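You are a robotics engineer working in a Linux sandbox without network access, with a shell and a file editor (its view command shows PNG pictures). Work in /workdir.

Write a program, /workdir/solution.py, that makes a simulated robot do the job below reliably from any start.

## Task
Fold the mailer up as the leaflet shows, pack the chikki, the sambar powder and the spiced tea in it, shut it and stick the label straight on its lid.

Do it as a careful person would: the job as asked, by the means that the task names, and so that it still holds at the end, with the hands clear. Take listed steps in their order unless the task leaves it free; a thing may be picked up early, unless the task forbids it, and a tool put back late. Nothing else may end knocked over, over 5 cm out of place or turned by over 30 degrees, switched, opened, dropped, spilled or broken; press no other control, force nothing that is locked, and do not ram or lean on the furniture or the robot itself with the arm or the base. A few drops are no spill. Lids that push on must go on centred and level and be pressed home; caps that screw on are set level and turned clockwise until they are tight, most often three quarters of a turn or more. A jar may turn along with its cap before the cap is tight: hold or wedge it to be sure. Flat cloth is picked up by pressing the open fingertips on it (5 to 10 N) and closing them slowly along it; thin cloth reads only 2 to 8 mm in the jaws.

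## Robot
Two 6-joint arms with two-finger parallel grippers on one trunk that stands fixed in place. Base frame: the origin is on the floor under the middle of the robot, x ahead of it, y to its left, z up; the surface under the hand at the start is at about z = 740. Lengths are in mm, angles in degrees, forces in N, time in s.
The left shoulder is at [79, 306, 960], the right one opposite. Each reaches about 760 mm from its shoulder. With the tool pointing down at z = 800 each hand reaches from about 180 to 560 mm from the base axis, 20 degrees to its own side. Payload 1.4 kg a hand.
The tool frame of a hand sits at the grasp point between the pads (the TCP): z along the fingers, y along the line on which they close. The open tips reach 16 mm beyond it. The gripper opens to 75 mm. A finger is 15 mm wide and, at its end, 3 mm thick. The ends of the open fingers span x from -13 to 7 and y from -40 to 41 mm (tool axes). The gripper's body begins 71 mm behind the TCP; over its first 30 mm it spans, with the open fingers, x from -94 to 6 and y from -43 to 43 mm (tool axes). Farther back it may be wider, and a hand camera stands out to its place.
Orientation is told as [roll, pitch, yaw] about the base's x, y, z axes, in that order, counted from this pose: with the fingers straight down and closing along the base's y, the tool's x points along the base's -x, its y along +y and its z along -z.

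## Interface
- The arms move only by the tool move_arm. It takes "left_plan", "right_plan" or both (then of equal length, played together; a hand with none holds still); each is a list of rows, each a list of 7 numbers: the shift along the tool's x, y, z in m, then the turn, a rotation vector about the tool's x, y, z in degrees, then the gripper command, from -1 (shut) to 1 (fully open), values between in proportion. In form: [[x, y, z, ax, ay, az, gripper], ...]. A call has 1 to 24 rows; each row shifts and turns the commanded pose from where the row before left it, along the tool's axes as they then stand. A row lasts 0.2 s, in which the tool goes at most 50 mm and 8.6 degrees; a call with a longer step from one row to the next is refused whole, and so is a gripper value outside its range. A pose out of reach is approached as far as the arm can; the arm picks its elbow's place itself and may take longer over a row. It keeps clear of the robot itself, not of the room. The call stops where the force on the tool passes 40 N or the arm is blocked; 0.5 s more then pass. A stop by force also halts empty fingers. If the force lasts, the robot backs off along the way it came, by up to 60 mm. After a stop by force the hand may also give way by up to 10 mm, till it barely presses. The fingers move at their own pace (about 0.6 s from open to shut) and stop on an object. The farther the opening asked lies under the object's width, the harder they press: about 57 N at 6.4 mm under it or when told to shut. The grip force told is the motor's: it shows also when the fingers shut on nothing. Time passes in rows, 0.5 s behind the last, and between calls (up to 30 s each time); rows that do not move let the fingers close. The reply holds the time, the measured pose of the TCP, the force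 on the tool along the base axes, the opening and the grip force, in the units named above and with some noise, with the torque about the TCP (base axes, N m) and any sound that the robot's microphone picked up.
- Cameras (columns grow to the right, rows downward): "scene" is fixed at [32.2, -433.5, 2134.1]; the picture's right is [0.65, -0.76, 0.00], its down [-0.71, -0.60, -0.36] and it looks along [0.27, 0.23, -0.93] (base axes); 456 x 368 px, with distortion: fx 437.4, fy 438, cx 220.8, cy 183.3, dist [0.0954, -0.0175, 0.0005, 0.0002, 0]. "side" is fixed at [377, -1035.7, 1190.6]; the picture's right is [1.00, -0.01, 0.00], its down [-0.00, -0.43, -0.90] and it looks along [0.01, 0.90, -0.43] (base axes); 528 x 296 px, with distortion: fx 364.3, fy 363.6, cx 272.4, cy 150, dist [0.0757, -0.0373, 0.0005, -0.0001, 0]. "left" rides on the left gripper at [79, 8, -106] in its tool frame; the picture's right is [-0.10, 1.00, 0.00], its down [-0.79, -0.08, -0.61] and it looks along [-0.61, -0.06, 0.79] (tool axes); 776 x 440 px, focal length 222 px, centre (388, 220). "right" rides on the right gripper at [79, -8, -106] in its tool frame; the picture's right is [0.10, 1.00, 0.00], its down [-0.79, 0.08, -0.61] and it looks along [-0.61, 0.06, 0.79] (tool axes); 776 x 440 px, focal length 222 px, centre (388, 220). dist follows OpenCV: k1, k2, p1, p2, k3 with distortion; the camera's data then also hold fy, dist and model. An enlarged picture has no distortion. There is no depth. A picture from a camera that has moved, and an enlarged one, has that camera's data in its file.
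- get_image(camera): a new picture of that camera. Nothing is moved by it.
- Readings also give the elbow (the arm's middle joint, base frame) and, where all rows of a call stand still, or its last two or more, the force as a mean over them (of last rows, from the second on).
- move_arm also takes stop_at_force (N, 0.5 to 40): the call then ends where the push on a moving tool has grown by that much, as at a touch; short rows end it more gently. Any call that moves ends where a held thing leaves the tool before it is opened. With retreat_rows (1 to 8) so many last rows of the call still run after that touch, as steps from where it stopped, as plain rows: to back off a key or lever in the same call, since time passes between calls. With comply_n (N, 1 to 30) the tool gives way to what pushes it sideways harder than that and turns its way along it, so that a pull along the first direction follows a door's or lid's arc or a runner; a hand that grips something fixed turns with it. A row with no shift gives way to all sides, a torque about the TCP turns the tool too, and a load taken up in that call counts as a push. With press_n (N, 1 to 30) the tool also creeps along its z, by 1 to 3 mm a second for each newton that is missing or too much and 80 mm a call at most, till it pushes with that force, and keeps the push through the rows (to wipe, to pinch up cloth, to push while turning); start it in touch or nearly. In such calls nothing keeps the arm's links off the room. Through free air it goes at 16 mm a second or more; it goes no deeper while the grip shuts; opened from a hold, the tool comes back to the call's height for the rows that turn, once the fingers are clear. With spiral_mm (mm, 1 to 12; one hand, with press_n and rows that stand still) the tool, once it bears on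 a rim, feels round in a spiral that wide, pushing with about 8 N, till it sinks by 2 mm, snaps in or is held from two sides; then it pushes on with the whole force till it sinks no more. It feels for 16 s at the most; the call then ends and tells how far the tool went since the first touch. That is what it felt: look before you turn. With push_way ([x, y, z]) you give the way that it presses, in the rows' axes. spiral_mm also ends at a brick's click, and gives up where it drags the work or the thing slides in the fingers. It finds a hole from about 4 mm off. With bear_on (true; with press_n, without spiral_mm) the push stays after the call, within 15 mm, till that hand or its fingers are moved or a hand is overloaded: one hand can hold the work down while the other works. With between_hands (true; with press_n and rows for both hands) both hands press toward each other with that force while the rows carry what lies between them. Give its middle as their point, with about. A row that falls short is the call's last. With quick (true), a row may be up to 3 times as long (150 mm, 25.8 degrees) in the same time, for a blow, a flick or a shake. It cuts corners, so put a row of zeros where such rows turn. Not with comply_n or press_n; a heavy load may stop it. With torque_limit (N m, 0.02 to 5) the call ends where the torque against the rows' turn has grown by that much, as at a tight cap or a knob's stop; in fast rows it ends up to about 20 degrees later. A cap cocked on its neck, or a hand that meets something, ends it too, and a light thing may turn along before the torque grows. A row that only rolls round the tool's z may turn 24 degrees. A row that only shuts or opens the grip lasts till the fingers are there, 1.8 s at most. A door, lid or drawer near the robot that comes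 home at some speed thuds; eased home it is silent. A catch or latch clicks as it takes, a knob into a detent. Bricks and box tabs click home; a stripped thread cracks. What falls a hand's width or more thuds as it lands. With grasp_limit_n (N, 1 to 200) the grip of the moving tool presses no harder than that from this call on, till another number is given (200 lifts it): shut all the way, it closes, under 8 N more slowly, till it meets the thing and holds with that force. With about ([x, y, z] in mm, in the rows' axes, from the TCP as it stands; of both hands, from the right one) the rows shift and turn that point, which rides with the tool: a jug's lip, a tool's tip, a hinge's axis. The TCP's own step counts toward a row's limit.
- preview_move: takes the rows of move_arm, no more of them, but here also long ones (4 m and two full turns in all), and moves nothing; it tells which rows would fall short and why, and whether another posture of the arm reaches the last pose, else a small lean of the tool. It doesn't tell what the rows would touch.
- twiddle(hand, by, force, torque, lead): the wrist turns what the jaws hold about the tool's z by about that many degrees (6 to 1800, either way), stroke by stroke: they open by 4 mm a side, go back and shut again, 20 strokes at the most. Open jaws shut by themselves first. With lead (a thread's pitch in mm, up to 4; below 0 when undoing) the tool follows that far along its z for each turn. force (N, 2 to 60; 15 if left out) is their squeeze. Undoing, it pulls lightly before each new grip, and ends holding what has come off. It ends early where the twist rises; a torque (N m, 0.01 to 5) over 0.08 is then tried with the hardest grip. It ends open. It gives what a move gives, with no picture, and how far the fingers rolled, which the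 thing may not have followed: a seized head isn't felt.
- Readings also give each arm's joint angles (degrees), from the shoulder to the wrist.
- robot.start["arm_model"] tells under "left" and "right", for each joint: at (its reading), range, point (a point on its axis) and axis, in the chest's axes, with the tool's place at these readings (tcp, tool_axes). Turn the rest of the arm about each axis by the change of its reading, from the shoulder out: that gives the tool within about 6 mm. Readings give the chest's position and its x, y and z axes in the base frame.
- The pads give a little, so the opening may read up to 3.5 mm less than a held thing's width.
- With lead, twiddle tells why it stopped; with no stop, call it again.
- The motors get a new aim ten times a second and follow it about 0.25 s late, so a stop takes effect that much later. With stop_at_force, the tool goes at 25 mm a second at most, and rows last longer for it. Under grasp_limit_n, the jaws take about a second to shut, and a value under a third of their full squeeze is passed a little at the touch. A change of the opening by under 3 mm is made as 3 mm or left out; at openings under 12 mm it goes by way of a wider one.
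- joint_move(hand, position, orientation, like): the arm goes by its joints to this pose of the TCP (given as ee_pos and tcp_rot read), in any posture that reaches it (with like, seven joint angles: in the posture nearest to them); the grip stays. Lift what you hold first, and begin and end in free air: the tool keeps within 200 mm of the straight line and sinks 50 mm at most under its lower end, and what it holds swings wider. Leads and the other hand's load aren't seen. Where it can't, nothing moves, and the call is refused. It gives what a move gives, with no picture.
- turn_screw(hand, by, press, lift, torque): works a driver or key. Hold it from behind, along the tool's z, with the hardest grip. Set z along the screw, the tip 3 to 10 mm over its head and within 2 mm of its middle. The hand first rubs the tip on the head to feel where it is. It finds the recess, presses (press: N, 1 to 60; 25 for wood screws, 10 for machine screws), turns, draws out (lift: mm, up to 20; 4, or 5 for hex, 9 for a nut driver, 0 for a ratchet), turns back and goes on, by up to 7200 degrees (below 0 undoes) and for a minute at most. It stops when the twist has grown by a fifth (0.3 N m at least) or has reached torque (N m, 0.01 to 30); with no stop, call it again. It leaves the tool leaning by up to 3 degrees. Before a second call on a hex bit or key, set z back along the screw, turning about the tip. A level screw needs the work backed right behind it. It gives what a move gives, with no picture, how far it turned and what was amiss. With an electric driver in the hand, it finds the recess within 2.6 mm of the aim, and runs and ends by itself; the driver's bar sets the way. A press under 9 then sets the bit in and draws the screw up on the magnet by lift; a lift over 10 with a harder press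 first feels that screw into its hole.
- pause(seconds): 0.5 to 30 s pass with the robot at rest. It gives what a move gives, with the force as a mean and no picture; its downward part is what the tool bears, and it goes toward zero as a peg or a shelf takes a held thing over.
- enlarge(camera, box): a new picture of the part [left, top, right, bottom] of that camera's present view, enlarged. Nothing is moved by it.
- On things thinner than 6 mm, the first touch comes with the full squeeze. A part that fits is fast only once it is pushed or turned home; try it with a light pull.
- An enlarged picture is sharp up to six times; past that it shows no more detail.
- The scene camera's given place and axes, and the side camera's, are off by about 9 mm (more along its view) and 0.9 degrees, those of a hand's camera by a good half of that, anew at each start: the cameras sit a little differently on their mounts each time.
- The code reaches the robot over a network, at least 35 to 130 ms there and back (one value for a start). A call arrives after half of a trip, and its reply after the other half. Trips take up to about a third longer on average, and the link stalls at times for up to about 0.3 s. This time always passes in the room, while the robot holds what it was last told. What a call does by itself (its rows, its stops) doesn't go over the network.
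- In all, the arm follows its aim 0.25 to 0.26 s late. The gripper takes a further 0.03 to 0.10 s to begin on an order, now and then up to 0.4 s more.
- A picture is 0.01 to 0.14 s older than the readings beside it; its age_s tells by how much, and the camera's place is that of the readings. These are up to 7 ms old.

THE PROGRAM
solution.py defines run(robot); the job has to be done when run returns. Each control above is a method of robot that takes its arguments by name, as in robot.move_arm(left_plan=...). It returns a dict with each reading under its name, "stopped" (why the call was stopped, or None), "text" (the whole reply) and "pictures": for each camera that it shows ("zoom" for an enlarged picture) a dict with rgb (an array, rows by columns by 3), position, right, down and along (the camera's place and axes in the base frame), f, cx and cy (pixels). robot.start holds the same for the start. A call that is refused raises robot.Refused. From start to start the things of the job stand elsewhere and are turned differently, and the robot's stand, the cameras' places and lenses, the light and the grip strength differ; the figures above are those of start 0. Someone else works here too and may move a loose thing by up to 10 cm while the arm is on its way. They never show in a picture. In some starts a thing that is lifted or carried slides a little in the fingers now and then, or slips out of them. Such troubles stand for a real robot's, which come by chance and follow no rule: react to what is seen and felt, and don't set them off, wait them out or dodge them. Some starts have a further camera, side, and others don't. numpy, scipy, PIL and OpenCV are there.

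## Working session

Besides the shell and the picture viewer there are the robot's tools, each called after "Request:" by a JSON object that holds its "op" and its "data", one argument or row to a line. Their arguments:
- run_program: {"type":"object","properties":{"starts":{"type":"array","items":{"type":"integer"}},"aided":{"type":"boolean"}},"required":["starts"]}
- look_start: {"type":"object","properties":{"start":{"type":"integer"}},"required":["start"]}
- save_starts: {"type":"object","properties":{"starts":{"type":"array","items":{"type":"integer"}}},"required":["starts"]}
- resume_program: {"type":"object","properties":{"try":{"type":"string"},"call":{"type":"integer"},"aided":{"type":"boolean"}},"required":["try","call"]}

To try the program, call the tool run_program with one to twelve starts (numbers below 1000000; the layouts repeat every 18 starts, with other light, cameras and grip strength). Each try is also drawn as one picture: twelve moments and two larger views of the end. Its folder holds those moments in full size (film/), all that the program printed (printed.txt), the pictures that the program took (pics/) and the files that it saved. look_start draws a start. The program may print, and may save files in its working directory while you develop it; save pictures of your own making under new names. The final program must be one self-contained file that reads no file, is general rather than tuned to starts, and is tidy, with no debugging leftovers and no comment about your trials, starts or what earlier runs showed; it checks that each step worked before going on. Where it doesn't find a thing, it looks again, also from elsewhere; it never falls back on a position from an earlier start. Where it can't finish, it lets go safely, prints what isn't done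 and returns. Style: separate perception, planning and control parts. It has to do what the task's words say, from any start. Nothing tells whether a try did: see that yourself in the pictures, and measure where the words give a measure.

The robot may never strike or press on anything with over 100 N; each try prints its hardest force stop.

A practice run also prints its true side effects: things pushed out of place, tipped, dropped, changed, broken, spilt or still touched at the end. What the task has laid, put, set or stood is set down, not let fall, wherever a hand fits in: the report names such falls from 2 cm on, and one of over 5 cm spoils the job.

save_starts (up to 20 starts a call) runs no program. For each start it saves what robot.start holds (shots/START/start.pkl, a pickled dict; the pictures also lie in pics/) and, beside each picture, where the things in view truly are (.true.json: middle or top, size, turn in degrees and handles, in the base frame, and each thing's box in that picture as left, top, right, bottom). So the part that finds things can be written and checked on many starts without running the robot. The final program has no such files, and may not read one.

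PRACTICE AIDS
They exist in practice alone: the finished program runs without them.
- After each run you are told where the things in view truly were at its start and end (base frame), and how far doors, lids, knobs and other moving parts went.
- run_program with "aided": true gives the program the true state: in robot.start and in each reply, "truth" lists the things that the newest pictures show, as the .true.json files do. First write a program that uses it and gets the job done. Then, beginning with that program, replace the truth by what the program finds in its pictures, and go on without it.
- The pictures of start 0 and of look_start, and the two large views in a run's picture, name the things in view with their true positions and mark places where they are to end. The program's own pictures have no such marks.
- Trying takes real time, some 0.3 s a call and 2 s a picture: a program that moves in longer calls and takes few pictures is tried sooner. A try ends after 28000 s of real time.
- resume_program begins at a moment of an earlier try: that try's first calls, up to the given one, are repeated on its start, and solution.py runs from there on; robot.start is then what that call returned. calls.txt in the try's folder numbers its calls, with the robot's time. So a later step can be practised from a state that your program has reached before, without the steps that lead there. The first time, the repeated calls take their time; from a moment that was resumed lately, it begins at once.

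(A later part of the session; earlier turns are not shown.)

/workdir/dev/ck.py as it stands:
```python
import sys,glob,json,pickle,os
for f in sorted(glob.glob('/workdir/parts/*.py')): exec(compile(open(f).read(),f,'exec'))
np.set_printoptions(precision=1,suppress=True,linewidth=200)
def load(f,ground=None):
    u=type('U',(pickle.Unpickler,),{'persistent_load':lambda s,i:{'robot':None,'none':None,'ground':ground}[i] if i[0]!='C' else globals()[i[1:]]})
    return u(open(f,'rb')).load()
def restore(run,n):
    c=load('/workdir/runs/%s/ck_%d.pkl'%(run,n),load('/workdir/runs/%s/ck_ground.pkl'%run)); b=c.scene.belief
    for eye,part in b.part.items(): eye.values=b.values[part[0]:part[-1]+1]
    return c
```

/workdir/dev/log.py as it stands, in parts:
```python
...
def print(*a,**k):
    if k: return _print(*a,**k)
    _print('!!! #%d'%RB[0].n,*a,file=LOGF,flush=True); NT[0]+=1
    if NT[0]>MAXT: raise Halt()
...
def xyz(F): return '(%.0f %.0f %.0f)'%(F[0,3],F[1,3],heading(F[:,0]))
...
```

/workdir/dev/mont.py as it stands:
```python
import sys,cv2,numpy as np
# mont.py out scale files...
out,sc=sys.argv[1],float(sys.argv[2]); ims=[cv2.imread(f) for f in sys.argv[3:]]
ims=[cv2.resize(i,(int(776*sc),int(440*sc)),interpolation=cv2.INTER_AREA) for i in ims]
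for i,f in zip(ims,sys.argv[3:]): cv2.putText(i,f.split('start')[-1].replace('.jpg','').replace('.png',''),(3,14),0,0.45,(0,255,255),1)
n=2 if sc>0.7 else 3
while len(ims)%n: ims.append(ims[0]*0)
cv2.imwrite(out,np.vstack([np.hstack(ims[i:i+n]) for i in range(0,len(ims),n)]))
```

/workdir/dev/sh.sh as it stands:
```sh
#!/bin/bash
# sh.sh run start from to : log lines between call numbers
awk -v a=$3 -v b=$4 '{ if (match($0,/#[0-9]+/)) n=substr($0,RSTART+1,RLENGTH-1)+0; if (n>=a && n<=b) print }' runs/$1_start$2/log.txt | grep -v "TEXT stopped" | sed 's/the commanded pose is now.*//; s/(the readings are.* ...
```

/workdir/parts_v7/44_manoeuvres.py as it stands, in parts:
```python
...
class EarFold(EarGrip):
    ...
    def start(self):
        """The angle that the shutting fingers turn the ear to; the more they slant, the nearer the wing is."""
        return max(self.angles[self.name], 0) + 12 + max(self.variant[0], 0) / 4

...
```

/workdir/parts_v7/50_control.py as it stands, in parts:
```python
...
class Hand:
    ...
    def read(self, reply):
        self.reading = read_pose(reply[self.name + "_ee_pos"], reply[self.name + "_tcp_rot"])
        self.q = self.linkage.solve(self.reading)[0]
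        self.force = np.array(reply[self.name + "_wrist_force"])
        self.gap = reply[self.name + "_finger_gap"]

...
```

```bash
cd /workdir; python3 dev/mont.py viz/m.png 0.9 runs/092_start35/look_0582_l.jpg runs/092_start24/look_0589_r.jpg; ls runs/092_start24/film | head -20; grep -n "feeder" runs/092_start35/log.txt | head -3 | cut -c1-100; python3 - <<'E'
exec(open('dev/ck.py').read())
import glob,re
for n in sorted(int(re.findall(r'ck_(\d+)',f)[0]) for f in glob.glob('runs/092_start35/ck_[0-9]*.pkl')):
    c=restore('092_start35',n); print(n,xyz(c.scene.feeder),end='; ')
E
```

```text
00_0s.png
01_51s.png
02_85s.png
03_125s.png
04_179s.png
05_256s.png
06_403s.png
07_567s.png
08_741s.png
09_869s.png
10_1021s.png
11_1185s.png
25:   things sambar(430 473 54) sambar T(441 472 751 y53 t0) chikki(308 -380 -10) chikki T(309 -381 
652:!!! #582 sticking the label on: the label isn't on its feeder
663:!!! #589 sticking the label on: the label isn't on its feederTraceback (most recent call last):
  File "<stdin>", line 4, in <module>
NameError: name 'xyz' is not defined
```

View /workdir/viz/m.png

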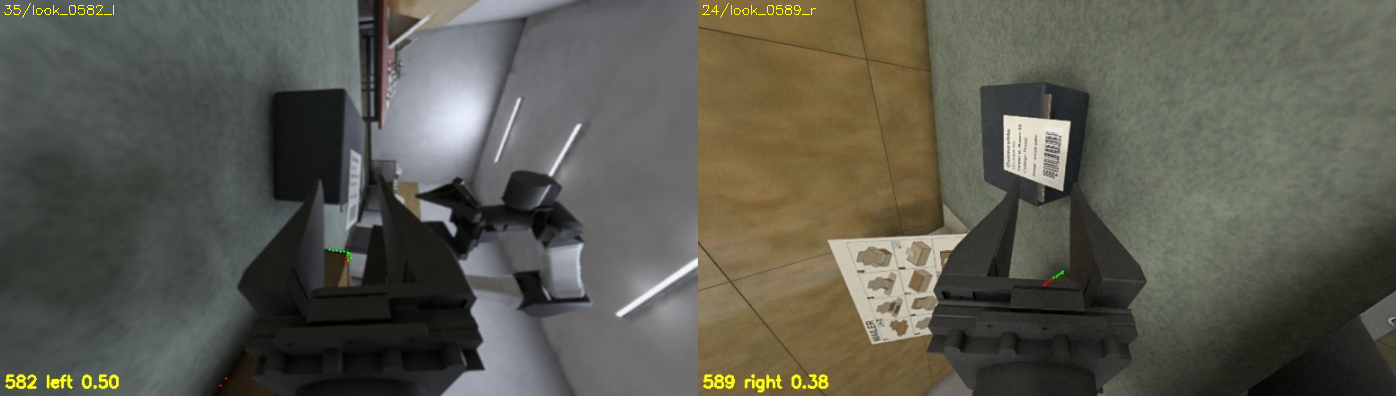

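```bash
cd /workdir; python3 dev/mont.py viz/m.png 1.0 runs/092_start24/film/00_0s.png runs/092_start24/film/11_1185s.png; cat dev/ck.py; python3 - <<'E'
import pickle
s=pickle.load(open('/workdir/runs/092_start24/start.pkl','rb'))
print([(t['name'],t.get('centre'),t.get('size')) for t in s['truth'] if 'mailer' not in t['name']])
E
grep -n "^#59[0-9]\|^#58[0-9]\|^59[0-3]" runs/092_start24/calls.txt | cut -c1-200 | tail -5; sed -n 588,596p runs/092_start24/calls.txt | cut -c1-200
```

```text
import sys,glob,json,pickle,os
for f in sorted(glob.glob('/workdir/parts/*.py')): exec(compile(open(f).read(),f,'exec'))
np.set_printoptions(precision=1,suppress=True,linewidth=200)
def load(f,ground=None):
    u=type('U',(pickle.Unpickler,),{'persistent_load':lambda s,i:{'robot':None,'none':None,'ground':ground}[i] if i[0]!='C' else globals()[i[1:]]})
    return u(open(f,'rb')).load()
def restore(run,n):
    c=load('/workdir/runs/%s/ck_%d.pkl'%(run,n),load('/workdir/runs/%s/ck_ground.pkl'%run)); b=c.scene.belief
    for eye,part in b.part.items(): eye.values=b.values[part[0]:part[-1]+1]
    return c
[('chikki', [264.0, -294.0, 749.0], [90.0, 42.0, 18.0]), ('sambar powder', [282.0, 369.0, 751.0], [85.0, 48.0, 22.0]), ('spiced tea', [569.0, -153.0, 751.0], [70.0, 48.0, 22.0]), ('label', [417.0, -302.0, 815.0], [60.0, 90.0, 0.0])]
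590:590 1152.6 s move_arm
591:591 1153.8 s move_arm
592:592 1154.8 s move_arm
593:593 1156.4 s move_arm
588 1151.0 s move_arm
589 1151.1 s get_image
590 1152.6 s move_arm
591 1153.8 s move_arm
592 1154.8 s move_arm
593 1156.4 s move_arm
594 1158.2 s move_arm
595 1161.4 s move_arm
596 1161.5 s get_image
```

View /workdir/viz/m.png

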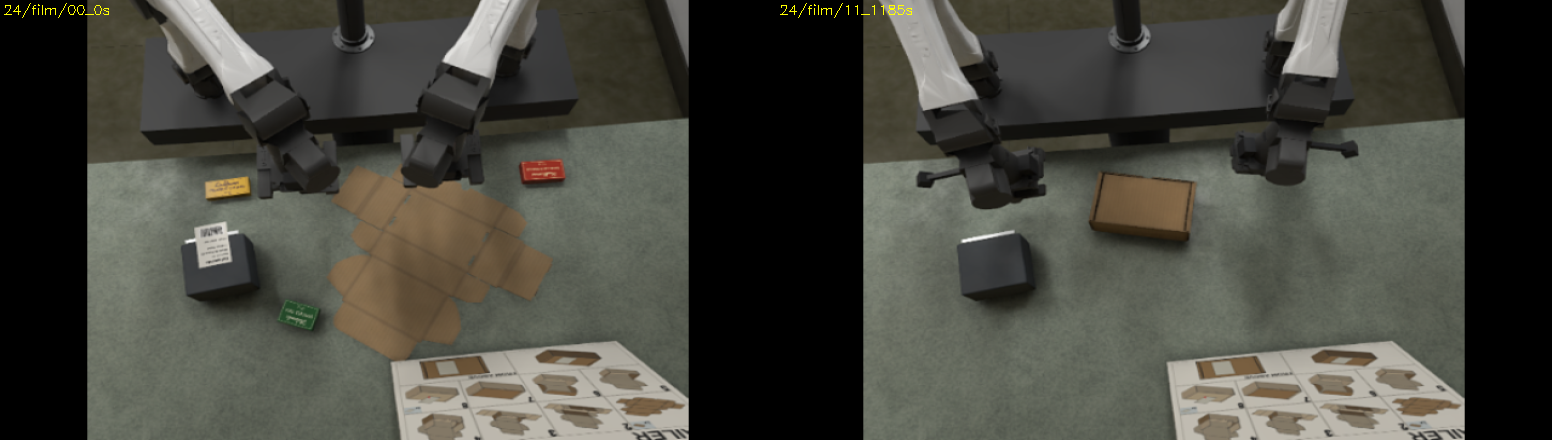

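```bash
cd /workdir; grep -n "^==" runs/092_start19/log.txt | awk '{print $2,$5,$6,$7}' | tr '\n' ';'; echo; dev/sh.sh 092 19 296 384 | cut -c1-170 | head -120
```

```text
#0 survey  ;#8 calibrate L ;#15 calibrate R ;#22 pick_up sambar powder;#28 set_down  ;#34 shove  ;#45 start_panel i+ ;#55 start_panel i- ;#65 start_panel front ;#75 fold_front  ;#98 start_panel back ;#114 fold_back  ;#152 pick_up sambar powder;#163 seek_carton sambar powder;#167 pick_up sambar powder;#173 set_down  ;#179 drag Straddle ;#189 fold_ear R fe+;#204 fold_ear R be+;#215 fold_ear L fe-;#230 fold_ear L be-;#245 raise_side R ;#263 roll_side R ;#292 seat_side R ;#298 seat_side R ;#304 raise_side L ;#325 roll_side L ;#338 roll_side R ;#362 seat_side R ;#368 raise_side L ;#388 raise_side L ;#407 raise_side L ;
 #296 go R [93.8 -10. 66.] e [2.3 -1.7 0.] trim [-0.3 1.7 2.4] F [-0.2 -1.8 17.8] g0.0 
 #297 go R [93.8 -10. 111.] e [-0.8 2.9 2.7] trim [-0.3 1.7 2.4] F [-0.3 -0.5 -3.1] g0.0 
 #298 look R True q0.67/138 d [-0.5 -0.3 -0.3] E(371 8 -90) T(380 2 -92 t0) fe+=90/90 be+=90/90 o+=90/90 t+=85/70 i+=95/109
 -> E(371 8 -90) T(380 2 -92 t0) front=83/84 back=87/87 lid=-21/-22 fe+=90/90 be+=90/90 o+=90/90 t+=85/70 i+=95/109 fe-=85/85 be-=72/73 w-=10/11 i-=17/14
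== #298 t565 cpu61 seat_side R 
 choose Press R 1.30 ([93.8 -10. 66.],t0>-180,c-160) 
 #300 look R True q0.68/128 d [0.5 -0.3 0.2] E(372 8 -90) T(380 2 -92 t0) fe+=90/90 be+=90/90 o+=91/90 t+=85/70 i+=95/109
 #301 go R [93.8 -10. 74.] e [0.1 -2.8 -2.4] trim [-0.1 2.2 1.9] F [2.3 -3.4 0.8] g0.0 
 #302 go R [93.8 -10. 66.] e [3.4 -2.9 -1.3] trim [-0.1 2.2 1.9] F [-0.7 -1.1 23.2] g0.0 
 #303 go R [93.8 -10. 111.] e [-0.7 2.4 3.] trim [-0.1 2.2 1.9] F [-0.2 -0.9 -1.8] g0.0 
 #304 look R True q0.69/135 d [-0.3 -0.4 -0.] E(372 8 -91) T(380 2 -92 t0) fe+=90/90 be+=90/90 o+=90/90 t+=85/70 i+=95/108
 -> E(372 8 -91) T(380 2 -92 t0) front=83/84 back=88/87 lid=-21/-22 fe+=90/90 be+=90/90 o+=90/90 t+=85/70 i+=95/108 fe-=85/85 be-=72/73 w-=10/11 i-=17/14
 -> E(372 8 -91) T(380 2 -92 t0) front=83/84 back=88/87 lid=-21/-22 fe+=90/90 be+=90/90 o+=90/90 t+=85/70 i+=95/108 fe-=85/85 be-=72/73 w-=10/11 i-=17/14
== #304 t574 cpu63 raise_side L
 choose Scoop L 1.20 5 
 #305 go L [-118.5 -12.7 94.8] e [-0.3 0.5 -1.6] trim [0.7 3.1 0.5] F [0.8 3.6 -1.3] g23.8 be-=70
 choose WallGrip R 1.18 (25,-12) 
 #307 look R True q0.67/296 d [1.1 0.7 -0.2] E(371 8 -91) T(380 1 -92 t0) fe+=90/90 be+=90/90 o+=89/90 t+=85/70 i+=95/108
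 #308 go R [94.8 -25.5 69.] e [-0.1 -1.2 -2.4] trim [0.1 1. 1.9] F [1. -1.6 1.5] g32.8 
 #309 go R [94.8 -12. 40.] e [-1.8 2.3 1.7] trim [1. -0.2 1.] F [-2.6 2.3 -0.4] g32.8 
 #310 go R [94.8 -12. 40.] e [-0.5 1.1 0.3] trim [1. -0.2 1.] F [-1.9 1. 0.] g8.2/56 t+=66 i+=114
 #310 grip 8.2
 #311 go R [94.8 -12. 40.] e [0.6 -0.2 -1.2] trim [1. -0.2 1.] F [-1.1 0.8 11.5] g8.2/56 
 #313 look L True q0.71/355 d [-0.4 5. -1.7] E(370 9 -90) T(379 4 -91 t0) fe+=85/90 be+=71/90 o+=54/90 t+=49/66 i+=68/114
 #314 go L [-245. 0. 12.] e [-0.3 -5.4 -1.] trim [0.2 4.3 0.8] F [2.4 -4.2 1.9] g30.0 back=86
 #315 go L [-240. 0. 6.] e [-0.8 3.7 0.4] trim [0.7 2.1 0.6] F [-0.6 -1.2 1.5] g30.0 
 #316 go L [-218. 0. 6.] e [2.7 -2.4 0.7] trim [0.7 2.1 0.6] F [-0.6 -0.1 -0.9] g30.0 i-=16
 #317 go L [-204.6 0. 41.3] e [0.7 -1.7 -2.3] trim [0.7 2.1 0.6] F [-0.8 2.5 -1.4] g7.8/0 o-=8 t-=3 i-=22
 #318 go L [-203.8 0. 48.3] e [2.6 -1.5 -2.2] trim [0.7 2.1 0.6] F [0.5 0.6 -1.1] g2.0/55 o-=10
 #318 grip 2.0
 #319 go L [-187.2 0. 76.5] e [-1.3 0.3 -6.3] trim [1.3 2. 3.8] F [-0. 1.5 -3.3] g2.0/56 o-=21 t-=7 i-=26
 #320 go L [-141.3 0. 110.4] e [-2.7 -0.3 -2.5] trim [2.7 2.1 5.] F [-1.9 -4.6 -2.6] g2.0/56 o-=54 t-=4 i-=21
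 #321 go L [-82.8 0. 117.9] e [-2.9 -1.4 -0.1] trim [4.1 2.9 5.1] F [-3.2 -1.8 -2.2] g2.0/56 fe-=89 o-=88 t-=2 i-=18
 #323 go L [-159.5 0. 102.] e [3.5 2.4 2.2] trim [4.1 2.9 5.1] F [1.5 4.9 -1.4] g2.0/56 fe-=85 o-=54 t-=0 i-=14
 #324 go L [-176.3 0. 143.7] e [3.1 2.9 4.2] trim [4.1 2.9 5.1] F [-0.3 -0.7 -0.2] g25.0 i-=16 back=83
 #325 look L True q0.55/357 d [-0.7 -1.3 -1.5] E(368 7 -90) T(380 4 -92 t1) fe+=84/90 be+=71/90 o+=91/90 t+=48/66 i+=59/114 be-=81/70 o-=46/54
 -> E(368 7 -90) T(380 4 -92 t1) front=89/85 back=83/83 lid=-21/-22 fe+=84/90 be+=71/90 o+=91/90 t+=48/66 i+=59/114 fe-=88/85 be-=81/70 w-=9/11 o-=46/54 i-=15/16
== #325 t609 cpu66 roll_side L
 choose Roll L 0.99 20 
 #326 go R [92.4 -36. 99.5] e [0.8 0.8 0.8] trim [1. -0.2 1.] F [0.7 -0.6 -1.9] g30.4 fe+=85 o+=51 t+=46 i+=64 be+=73
 choose EarGrip R -0.28 (45,1) 1.2t+ -0.3t+ 0.4o+
 #328 look R True q0.56/283 d [4.2 22.3 0.3] E(357 10 -94) T(364 8 -96 t0) fe+=79/85 be+=72/73 o+=53/51 t+=48/46 i+=61/64 be-=80/70
 #330 look R True q0.57/302 d [1.5 0.4 -0.1] E(357 10 -94) T(364 8 -96 t0) fe+=78/85 be+=72/73 o+=53/51 t+=50/46 i+=60/64 be-=79/70
 #331 go R [114.9 6.6 67.1] e [-4.1 3.4 5.3] trim [3.3 -2.7 -4.2] F [1.9 -1.7 2.5] g21.4 o-=44
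 #332 go R [108.3 23.3 43.] e [-20.8 23.1 27.4] trim [13.7 -14.2 -16.] F [2.4 -4.6 10.5] g21.4 
 #333 go R [108.3 23.3 43.] e [11.1 -4. -8.5] trim [13.7 -14.2 -16.] F [0.9 0.2 1.9] g0.0 o-=36 i-=14 o+=18 t+=50 i+=69 be+=69
!!! #333 rolling the side walls: the fingers shut on nothing
 #334 go R [123.6 -15.6 104.2] e [12.9 -14.2 -15.] trim [13.7 -14.2 -16.] F [-0.6 1.6 -1.5] g0.0 o+=33 i+=68
 park L
 park R
 #337 look L True q0.51/88 d [43.3 -62.4 2.4] E(386 35 -103) T(417 39 -102 t0) back=66/83 fe+=76/84 w+=-15/0 o+=53/33 i+=60/68 o-=47/36 t-=2/-2 i-=6/14
 #338 look R True q0.59/203 d [8.9 -26.6 0.3] E(401 40 -100) T(417 39 -102 t0) back=70/83 fe+=77/84 be+=78/69 o+=44/33 o-=47/36 t-=1/-2 i-=15/14
 recovered E(401 40 -100) T(417 39 -102 t0) front=88/85 back=70/83 lid=-22/-22 fe+=77/84 be+=78/69 o+=44/33 t+=49/49 i+=72/68 fe-=83/85 be-=69/70 w-=7/11 o-=47/36 i-=15/1
== #338 t631 cpu71 roll_side R
 choose Roll R 1.23 20 
 choose EarGrip L 0.34 (30,-1) 1.6i- 0.6w- 0.3i-
 #340 look L True q0.77/337 d [4.7 -5.2 -1.] E(404 43 -101) T(417 39 -102 t0) fe+=86/84 be+=71/69 o+=40/33 t+=47/49 i+=70/68
 #341 go L [-113.1 32.3 78.8] e [-0. -1.2 -3.3] trim [0. 1. 2.7] F [-0.8 -4.1 0.9] g22.2/0 back=69
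 #342 go L [-108.3 35.6 49.4] e [-0.2 -3.1 -0.7] trim [0.1 2.5 3.] F [-1. 0.1 0.8] g22.2/0 
 #343 go L [-108.3 35.6 49.4] e [0.1 -1.5 0.2] trim [0.1 2.5 3.] F [-0.5 -1.2 0.2] g2.0/57 
 #343 grip 2.0
 #344 go L [-108.3 21.5 39.3] e [-1.4 -0.2 -2.9] trim [0.1 2.5 3.] F [1.1 4.3 4.8] g2.0/56 o-=17 be-=72 back=87
 #346 look R True q0.43/312 d [4.1 -1.5 -0.7] E(406 45 -101) T(418 37 -102 t0) fe+=88/84 be+=72/80 o+=31/31 t+=48/49 i+=70/68
 #347 go R [120.6 -8. 76.1] e [-0.3 -1.4 -2.1] trim [0.2 1.1 1.7] F [0.2 0.5 -0.2] g60.8 o+=31 be+=80
 #348 go R [99.7 -8. 72.4] e [1. 0.3 0.1] trim [0.2 1.1 1.6] F [0.9 -1.1 1.] g49.9 o+=45 be+=84
 #349 go R [81.8 -8. 70.5] e [2.7 0.8 -0.2] trim [0.2 1.1 1.7] F [1.3 -0.4 -1.9] g49.9 o+=58 be+=86
 #350 go R [64.9 -8. 64.1] e [2.9 0.9 0.5] trim [0.2 1.1 1.5] F [2.9 -1. 0.4] g48.0 fe+=106 o+=73 t+=44 i+=72 be+=88
 #351 go R [50.2 -8. 53.7] e [5.9 1.8 -0.] trim [0.2 1.1 1.5] F [4.8 -1. -0.5] g51.1 fe+=88 o+=81 t+=48 i+=74
 #352 go R [58.1 -8. 39.1] e [4.3 0.3 -4.4] trim [0.2 1.1 3.7] F [-3. 2.8 1.9] g42.1 o+=86 t+=53 i+=88
 #353 go R [68.4 -8. 27.3] e [1.4 -0.6 -0.2] trim [0.2 1.1 3.7] F [1.4 -0.7 0.4] g32.4 o+=88 t+=62 i+=91 be+=89
 #354 go R [78. -8. 21.5] e [3. 1.1 1.5] trim [0.2 1.1 3.7] F [-4.2 2.3 -0.4] g21.4 t+=72 i+=95
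 #355 go R [94.8 -8. 22.6] e [1.3 0.6 0.3] trim [0.2 1.1 3.7] F [-0.2 0.5 -1.2] g8.6/43 o+=90 i+=109
 #356 go R [94.8 -8.5 19.2] e [1.2 0.9 3.] trim [0.2 1.1 3.7] F [-0.2 0.8 3.7] g9.0/9 
 #357 go R [94.8 -8.5 19.2] e [2.1 0.5 2.] trim [0.2 1.1 3.7] F [-0.8 -0.5 10.8] g9.0/9 
 #358 go R [94.8 -8.5 19.2] e [2. -0.4 1.1] trim [0.2 1.1 3.7] F [0.3 -0.6 11.6] g9.4/10 t+=75 i+=105
#359 TEXT heard: click, click
 #359 go R [94.8 -8.5 19.2] e [2.2 -0.9 -0.6] trim [0.2 1.1 3.7] F [-1.3 0.3 15.5] g9.4/10 t+=80 i+=100
 #361 go R [94.8 -35.9 99.4] e [-0.7 0.5 6.4] trim [0.2 1.1 3.7] F [-0.5 1. -1.4] g31.2 
 #362 look R True q0.72/245 d [0.6 -2.5 -0.1] E(408 45 -101) T(417 37 -103 t0) fe+=90/90 be+=90/90 o+=89/90 t+=85/80 i+=95/100
== #362 t672 cpu75 seat_side R 
 choose Press R 1.30 ([93.8 -10. 66.],t0>-180,c-20) 
 #364 look R True q0.77/181 d [-1.7 1.3 0.6] E(408 44 -101) T(417 37 -103 t0) fe+=90/90 be+=90/90 o+=89/90 t+=85/80 i+=95/100
 #365 go R [93.8 -10. 74.] e [0.8 -1.4 -1.8] trim [-0.7 1.1 1.5] F [-1.8 0.4 0.9] g0.0 
 #366 go R [93.8 -10. 66.] e [0.3 -0.7 -1.] trim [-0.7 1.1 1.5] F [0.8 -1.4 16.2] g0.0 t+=88 i+=92
 #367 go R [93.8 -10. 111.] e [-2.3 1.1 4.4] trim [-0.7 1.1 1.5] F [5.5 -3.8 -1.] g0.0 
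 #368 look R True q0.80/190 d [0.2 -0.3 0.] E(408 45 -101) T(417 37 -103 t0) fe+=90/90 be+=90/90 o+=89/90 t+=85/87 i+=95/93
 -> E(408 45 -101) T(417 37 -103 t0) front=85/85 back=88/87 lid=-22/-20 fe+=90/90 be+=90/90 o+=89/90 t+=85/87 i+=95/93 fe-=85/85 be-=72/72 w-=8/11 o-=15/16 i-=12/14
 -> E(408 45 -101) T(417 37 -103 t0) front=85/85 back=88/87 lid=-22/-20 fe+=90/90 be+=90/90 o+=90/90 t+=85/87 i+=95/93 fe-=85/85 be-=72/72 w-=8/11 o-=15/16 i-=12/14
== #368 t682 cpu76 raise_side L
 choose Scoop L 0.10 5 1.2J4 0.0i- 1.3i- 1.3i- 1.3i- 1.3i-
 #369 go L [-115.4 -8.4 97.8] e [0.2 0.8 1.8] trim [0.1 2.5 3.] F [1.6 2.5 -1.1] g23.8 
 choose WallGrip R 1.21 (25,-25) 
 #371 look R True q0.68/293 d [0.2 0.1 -0.8] E(407 45 -101) T(417 37 -103 t0) 
 #372 go R [94.8 -38.5 69.] e [0.9 -1.4 -1.7] trim [-0.7 1.2 1.3] F [3.7 -2.8 1.3] g32.0 
 #373 go R [94.8 -25. 40.] e [-1. -0.1 0.] trim [-0.2 1.2 1.3] F [3.5 -2.8 0.4] g32.0 front=88
 #374 go R [94.8 -25. 40.] e [-0.7 0.6 -0.1] trim [-0.2 1.2 1.3] F [-1.5 -0.7 -0.1] g9.0/56 
 #374 grip 9.0
 #375 go R [94.8 -25. 40.] e [0.2 -0.3 -1.6] trim [-0.2 1.2 1.3] F [-2.6 1. 11.6] g9.0/56 
 #377 look L True q0.64/301 d [0.3 0.1 -0.7] E(407 45 -101) T(418 39 -102 t0) 
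 #378 go L [-245. 0. 12.] e [1.8 -4.5 -0.4] trim [-1.5 3.6 0.3] F [1.4 -3.6 1.8] g30.0 
 #379 go L [-240. 0. 3.9] e [-1.8 1.6 0.8] trim [-0.4 2.6 -0.2] F [4.2 -6. 2.4] g30.0 
 #380 go L [-218. 0. 3.9] e [3.2 -2.2 0.5] trim [-0.4 2.6 -0.2] F [-0.5 -0. -0.7] g30.0 t-=2 i-=19
 #381 go L [-204.6 0. 40.7] e [1.4 -1.7 -1.7] trim [-0.4 2.6 -0.2] F [-3.1 4. -1.5] g8.2/0 
 #382 go L [-203.8 0. 48.3] e [1.1 -2.2 -1.1] trim [-0.4 2.6 -0.2] F [-1.9 1.9 -0.5] g0.0 o-=19
!!! #382 raising a side wall: the fingers shut on nothing
 #383 go L [-257.2 -6.1 98.1] e [-1.2 -0.9 0.] trim [-0.4 2.6 -0.2] F [-4. 5.9 -0.9] g0.0 
 #384 go R [95.1 -54.3 108.5] e [-2.5 1.3 2.3] trim [-0.2 1.2 1.3] F [3.8 -1.9 -1.] g30.8 t+=85 i+=94
 park L
 park R
```

```bash
cd /workdir; sed -n '10,118p;258,347p' parts/44_manoeuvres.py
```

```text
def strip(side):
    return [("outer", side), ("top", side), ("inner", side)]


def ears(side):
    return [("front ear", side), ("back ear", side)]


def walls(side):
    return ["front"] + strip(side) + ears(side)


class Press(Manoeuvre):
    """Fingertips bear on one of some spots."""

    working, leeway = 12, 40

    def __init__(self, hand, angles, spots, touched, stances=STANCES, gap=0):
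        super().__init__(hand, angles)
        self.spots, self.touched, self.stances, self.gap = np.array(spots, float), touched, stances, gap

    def variants(self):
        return itertools.product(self.spots, self.stances)

    def cost(self):
        return 0.5 * (1 + self.variant[1][2, 2])

    def aim(self):
        return touch(*self.variant, gap=self.gap)

    def stages(self):
        aim = Aim(self.variant[0] + EZ * 4, self.variant[1], self.gap, (0, 0, 14))
        return [(aim, changes) for changes in self.changes]


class Straddle(Manoeuvre):
    """Pinches the standing front wall down to its foot, where it holds the base against the lid's pull."""

    touched, working, leeway = ("table", "base", "front"), 75, 130

    def variants(self):
        return (22, 15, 30)

    def cost(self):
        return abs(self.variant - 22) / 30

    def aim(self, y, up, gap, force=0):
        rotation = stance(90 - 90 * self.side, self.side * self.variant)
        place = vec(-15 * self.side, y, CARD) + rotation[:, 2] * up / rotation[2, 2]
        return Aim(place, rotation, gap, (7, 0, 16), -EZ * force)

    def stages(self):
        return [(self.aim(-45, 40, 75), {}), (self.aim(-59, 0, 3), {"base": 0})]


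class EarGrip(Manoeuvre):
    """Pinches a folded ear, by which its wall can be set upright."""

    working = 100
    UPRIGHT = 87.5  # a side wall's top lands on a wall that leans in, and on the ear of one that leans far out

    def __init__(self, hand, angles, name):
        super().__init__(hand, angles)
        self.name, self.wall, self.touched = name, PANELS[name].parent, [name]

    def variants(self):
        return itertools.product(range(-30, 50, 5), SIDES)

    def cost(self):
        return abs(self.variant[0]) / 200

    def aim(self, gap, out=0, changes=()):
        """The fingers point down along the ear, slanting toward its crease."""
        (slant, flip, *_), (side, end) = self.variant, np.sign(PANELS[self.name].crease[:2])
        spot, way = (side * (133 + max(slant, 0) / 8), end * 94.5), heading((-side * sind(slant), -end * cosd(slant)))
        return pinch(self.name, spot, way, flip, {**self.angles, **dict(changes)}, gap, out)

    def stages(self):
        upright = {self.wall: 90}
        return [(self.aim(22, 30), {}), (self.aim(22), {}), (self.aim(3, 0, upright), upright)]


class WallGrip(Manoeuvre):
    """Pinches a finished side wall from above, to hold the box or to drag it."""

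    working = 40

    def __init__(self, hand, angles):
        super().__init__(hand, angles)
        self.touched = walls(self.side)

    def variants(self):
        return itertools.product((15, 5, 25, -5), (-12, -25))

    def cost(self):
        return abs(self.variant[0] - 15) / 100 + abs(self.variant[1] + 12) / 200

    def aim(self, gap, out=0):
        pitch, y = self.variant
        rotation = stance(-90, 0, pitch)
        return Aim(vec(self.side * WALL_X, y, 40) - rotation[:, 2] * out, rotation, gap)

    def stages(self):
        return [(self.aim(32, 32), {}), (self.aim(32), {})]


# ============================================================================
# Planning: the manoeuvres that fold the walls
# ============================================================================
def strip_shape(side, outer, rest, lead=0):
    """The angles of a side strip whose two further creases are bent by so much in all."""
    return dict(zip(strip(side), (outer, (rest - lead) / 2, (rest + lead) / 2)))


class Scoop(Manoeuvre):
    """Raises an outer side wall: a finger slides under the started strip, and the jaws take it up by its end."""

    WAY, END = [(12, 28), (30, 24), (60, 20), (90, 18)], (52, 16)  # the outer crease, and the two others together

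    def __init__(self, hand, angles):
        super().__init__(hand, angles)
        self.touched = strip(self.side) + ["table"]

    def variants(self):
        return range(-20, 25, 5)

    def under(self, x, z):
        rotation = stance(-90, 0, self.variant)
        rotation = rot(EY * self.side * 52) @ rotation
        return Aim((self.side * x, 0, z), rotation, 30, (0, np.sign(rotation[0, 1] * self.side) * 18, 16))

    def shape(self, outer, rest):
        return strip_shape(self.side, outer, rest, 14)

    def aim(self, shape, gap=0, out=0):
        rotation = rot(EY * self.side * (90 - sum(shape.values()))) @ stance(-90, 0, self.variant)
        return Aim(apply(placed(("inner", self.side), shape), (self.side * (217 + out), 0, CARD / 2)), rotation, gap)

    def stages(self):
        shapes = [self.shape(*each) for each in self.WAY]
        return [(self.under(x, 4), {}) for x in (245, 220)] + [(self.aim(each, 3), each) for each in shapes]


class Roll(Manoeuvre):
    """Rolls an inner wall over the ears and down into the box, between one finger within and one without."""

    working = 80
    # how far the two inner creases are bent together, the hand's lean, the outer wall's angle
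    WAY = [(40, 35, 70), (55, 32, 80), (73, 27, 87), (93, 22, 87), (113, 14, 87), (132, 6, 88), (151, 0, 89),
           (165, 0, 90), (180, 0, 90)]

    def __init__(self, hand, angles):
        super().__init__(hand, angles)
        self.touched = strip(self.side) + ears(self.side)

    def variants(self):
        return range(-10, 25, 5)

    def cost(self):
        return abs(self.variant - 10) / 100

    def aim(self, rest, lean, outer, load=1.0, off=0):
        side, shape = self.side, strip_shape(self.side, outer, rest)
        inner, rotation = placed(("inner", side), shape), rot(EY * side * lean) @ stance(-90, 0, self.variant)
        tip, finger, gap = apply(inner, (side * 214, -8, -off)), -np.sign(rotation[0, 1] * side), 60
        if rest > 83:
            top, across = apply(placed(("outer", side), shape), (side * 161.2, -8, 0)), -finger * rotation[:, 1]
            gap = max((top - tip) @ across, (side * 99.7 - tip[0]) / across[0]) + np.interp(rest, (83, 113), (10, 0))
            gap = np.clip(gap + off / 2, 0, 72)
        push = inner[:3, 2] * moment(rest / 2, 112) / 46 * (np.interp(rest, (93, 132), (1, 0)), 1, 1)
        push -= (side * np.interp(rest, (55, 93, 132), (0, 1.5, 0)), 0, np.interp(rest, (93, 132, 165), (0, 2, 0)))
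        return Aim(tip, rotation, gap, (0, finger * (gap / 2 + np.interp(rest, (65, 123), (3.5, 0))), 16), push * load)

    def now(self):
        outer, top, inner = (self.angles[name] for name in strip(self.side))
        return min(top + inner, 145), outer

    def lean(self, rest, outer):
        """A wall that has sprung out after rolling is hooked, and needs more lean till it stands again."""
        return min(np.interp(rest, *np.array([(20, 38, 0)] + self.WAY).T[:2]) + (87 - outer) * step(rest, 50, 80), 50)

    def ready(self, off):
        rest, outer = self.now()
        return self.aim(rest, self.lean(rest, outer), outer, 0, off)

    def way(self):
        rest, outer = self.now()
        upright = [(rest - 6, self.lean(rest, each), each, 0) for each in np.linspace(outer, 89, 5)[1:]]
        return upright * bool(rest > 60) + [each for each in self.WAY if each[0] > rest + 5]

    def stages(self):
        """The back wall is held upright meanwhile."""
        way = [(self.aim(*each), {**strip_shape(self.side, each[2], each[0]), "back": 91}) for each in self.way()]
        return [(self.ready(0), {})] + way


# ============================================================================
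# Planning: the manoeuvres that close the lid
# ============================================================================
```

```bash
cd /workdir; dev/sh.sh 092 19 270 296 | cut -c1-150 | head -50; for s in 19 21 24 26 27 29 30 32 33 34 35; do echo "-- $s"; awk '/^== /{on=($5=="roll_side"||$5=="seat_side"); if(on) print $2,$5,$6} on&&/heard/{print "   ",$0} on&&/^   ->/{ if (!seen[$0]++) {s=""; for(i=1;i<=NF;i++) if($i ~ /^(o|t|i)[+-]=/) s=s" "$i; print "    ",s}}' runs/092_start$s/log.txt | tr '\n' ' ' | sed 's/  */ /g; s/[0-9]*\///g; s/TEXT heard://g; s/roll_side/\nROLL/g; s/seat_side/seat/g' ; echo; done | cut -c1-260
```

```text
 #270 go L [-108. 20.5 39.1] e [-0.7 -1.3 -0.7] trim [0.7 3.1 0.5] F [1.8 3.6 6.7] g2.0/56 back=87
 #272 look R True q0.56/311 d [1.1 -1.7 0.4] E(371 8 -90) T(380 1 -91 t0) 
 #273 go R [186.9 -8. 78.8] e [-0.4 0.1 -0.5] trim [0.3 -0.1 0.4] F [-0.6 -1.4 0.9] g59.7 o+=39
 #274 go R [105.5 -8. 111.2] e [-0.6 -0.5 1.2] trim [0.6 0.2 -0.2] F [1.3 1.1 -1.1] g59.7 fe+=88 o+=79 t+=2 i+=20
 #275 go R [75.7 -8. 103.6] e [-0.1 -0.4 -0.6] trim [0.6 0.4 0.1] F [1.6 -2.5 1.3] g59.7 fe+=90 o+=90 t+=8 i+=30 be+=90
 #276 go R [55.1 -8. 87.3] e [4.8 -1.2 -2.8] trim [-1.8 1. 1.5] F [3.3 1.6 0.8] g59.7 t+=31 i+=43
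 #277 go R [50.8 -8. 70.9] e [-1.5 -0.1 1.2] trim [-1. 1. 0.9] F [2. -0.1 2.3] g59.7 t+=50 i+=41
 #278 go R [52.3 -8. 54.2] e [2.8 0. -3.1] trim [-1. 1. 2.5] F [1.5 -2.5 2.7] g49.1 t+=74 i+=44
 #279 go R [58.1 -8. 39.1] e [1.1 -1. -1.1] trim [-1. 1. 3.] F [4.1 -2.6 2.5] g42.1 t+=89
 #280 go R [68.4 -8. 27.3] e [-1.3 -0.4 3.6] trim [-1. 1. 3.] F [1.4 -2.2 3.1] g32.8 t+=94 i+=53
 #281 go R [78. -8. 21.5] e [-0.3 0.5 8.2] trim [-1. 1. 3.] F [-0.7 -1.2 5.8] g22.6/5 i+=64
#282 STOP move_arm ['right_plan'] stopped in row 4 (left hand): the force on the tool passed its limit at 40 N 
 #283 go R [94.8 -8. 22.6] e [-1. 0.3 9.] trim [-0. 0. 0.] F [-0.5 0.3 -0.9] g8.6/31 t+=69 i+=111 be-=73
 #284 go R [94.8 -7.7 31.6] e [-1. -0.3 -0.3] trim [0. 0. 0.] F [0.3 0.2 1.5] g8.6/31 
 #285 go R [94.8 -7.7 31.6] e [-0.8 -0.7 -0.9] trim [0. 0. 0.] F [-1.6 2.7 7.6] g8.6/30 
 #286 go R [94.8 -7.7 31.6] e [-0.4 -1.4 -1.5] trim [0. 0. 0.] F [-1.4 1.3 11.9] g8.6/31 
 #287 go R [94.8 -7.7 31.6] e [-0.2 -2. -1.8] trim [0. 0. 0.] F [-2. 1.2 14.5] g8.6/30 
 #288 go R [94.8 -7.7 31.6] e [1.2 -2.8 -2.8] trim [0. 0. 0.] F [-1.4 1.2 17.4] g8.6/30 
 #289 go R [94.8 -7.7 31.6] e [2.6 -5.2 -4.3] trim [0. 0. 0.] F [-1.2 0.5 22.2] g8.6/31 
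 #291 go R [94.7 -35. 111.8] e [-2.1 0.3 1.] trim [0. 0. 0.] F [0.1 1.8 -1.4] g30.8 
 #292 look R True q0.72/243 d [1.6 -0. -0.2] E(371 9 -90) T(380 2 -92 t0) fe+=90/90 be+=90/90 o+=89/90 t+=85/69 i+=94/109
== #292 t556 cpu60 seat_side R 
 choose Press R 1.30 ([93.8 -10. 66.],t0>-180,c-160) 
 #294 look R True q0.63/134 d [-0.1 1. -0.2] E(371 8 -90) T(380 2 -92 t0) fe+=90/90 be+=90/90 o+=90/90 t+=85/69 i+=95/109
 #295 go R [93.8 -10. 74.] e [0.4 -2.1 -2.9] trim [-0.3 1.7 2.4] F [0. -0.6 1.5] g0.0 i+=109
 #296 go R [93.8 -10. 66.] e [2.3 -1.7 0.] trim [-0.3 1.7 2.4] F [-0.2 -1.8 17.8] g0.0 
-- 19
#263 
ROLL R #292 seat R o+=90 t+=70 i+=109 i-=14 #298 seat R o+=90 t+=70 i+=108 i-=14 #325 
ROLL L #338 
ROLL R #359  click, click #362 seat R o+=90 t+=87 i+=93 o-=16 i-=14 o+=90 t+=87 i+=93 o-=16 i-=14 
-- 21
#268 
ROLL R #289  click, click #292 seat R o+=90 t+=88 i+=91 i-=17 #319 
ROLL L #335  click, click #338 seat L o+=90 t+=88 i+=92 o-=90 t-=80 i-=99 o+=90 t+=88 i+=92 o-=90 t-=80 i-=99 
-- 24
#291 
ROLL R #316  click, click #319 seat R o+=90 t+=88 i+=91 i-=17 #357 
ROLL L #375  click, click #378 seat L o+=90 t+=86 i+=94 o-=90 t-=89 i-=91 
-- 26
#250 
ROLL R #273  click, click #276 seat R o+=90 t+=88 i+=91 i-=15 #303 
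ROLL L #320  click, click #323 seat L o+=90 t+=88 i+=92 o-=90 t-=88 i-=91 
-- 27
#307 
ROLL R #332  click, click #335 seat R o+=90 t+=87 i+=93 i-=17 o+=90 t+=87 i+=93 i-=17 #362 
ROLL L #384  click, click #387 seat L o+=90 t+=86 i+=95 o-=90 t-=90 i-=90 o+=90 t+=86 i+=95 o-=90 t-=90 i-=90 
-- 29
#283 
ROLL R #310 seat R #314  click, click o+=90 t+=81 i+=98 i-=17 o+=90 t+=81 i+=98 i-=17 #337 
ROLL L #353  click, click #356 seat L o+=90 t+=81 i+=100 o-=90 t-=86 i-=93 o+=90 t+=81 i+=100 o-=90 t-=86 i-=93 
-- 30
#326 
ROLL R #350  click, click #353 seat R o+=90 t+=89 i+=90 i-=17 #380 
ROLL L #404  click, click #407 seat L o+=90 t+=89 i+=91 o-=90 t-=89 i-=91 
-- 32
#415 
ROLL R #438  click, click #441 seat R o+=90 t+=89 i+=90 i-=15 #479 
ROLL L #507 seat L o+=90 t+=86 i+=94 o-=90 t-=70 i-=109 #513 seat L o+=90 t+=86 i+=94 o-=90 t-=70 i-=108 
-- 33
#233 
ROLL R #257  click, click #260 seat R o+=90 t+=89 i+=90 i-=16 #287 
ROLL L #304  click, click #307 seat L o+=90 t+=89 i+=92 o-=90 t-=87 i-=92 o+=90 t+=89 i+=92 o-=90 t-=87 i-=92 
-- 34
#272 
ROLL R #298 seat R #302  click, click o+=90 t+=87 i+=92 i-=14 o+=90 t+=87 i+=92 i-=14 #337 
ROLL L #353  click, click #356 seat L o+=90 t+=87 i+=93 o-=90 t-=88 i-=92 
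-- 35
#304 
ROLL R #327  click, click #330 seat R o+=90 t+=88 i+=92 i-=17 o+=90 t+=88 i+=92 i-=17 #357 
ROLL L #373  click, click #376 seat L o+=90 t+=88 i+=92 o-=90 t-=87 i-=93 o+=90 t+=88 i+=92 o-=90 t-=87 i-=93 
```

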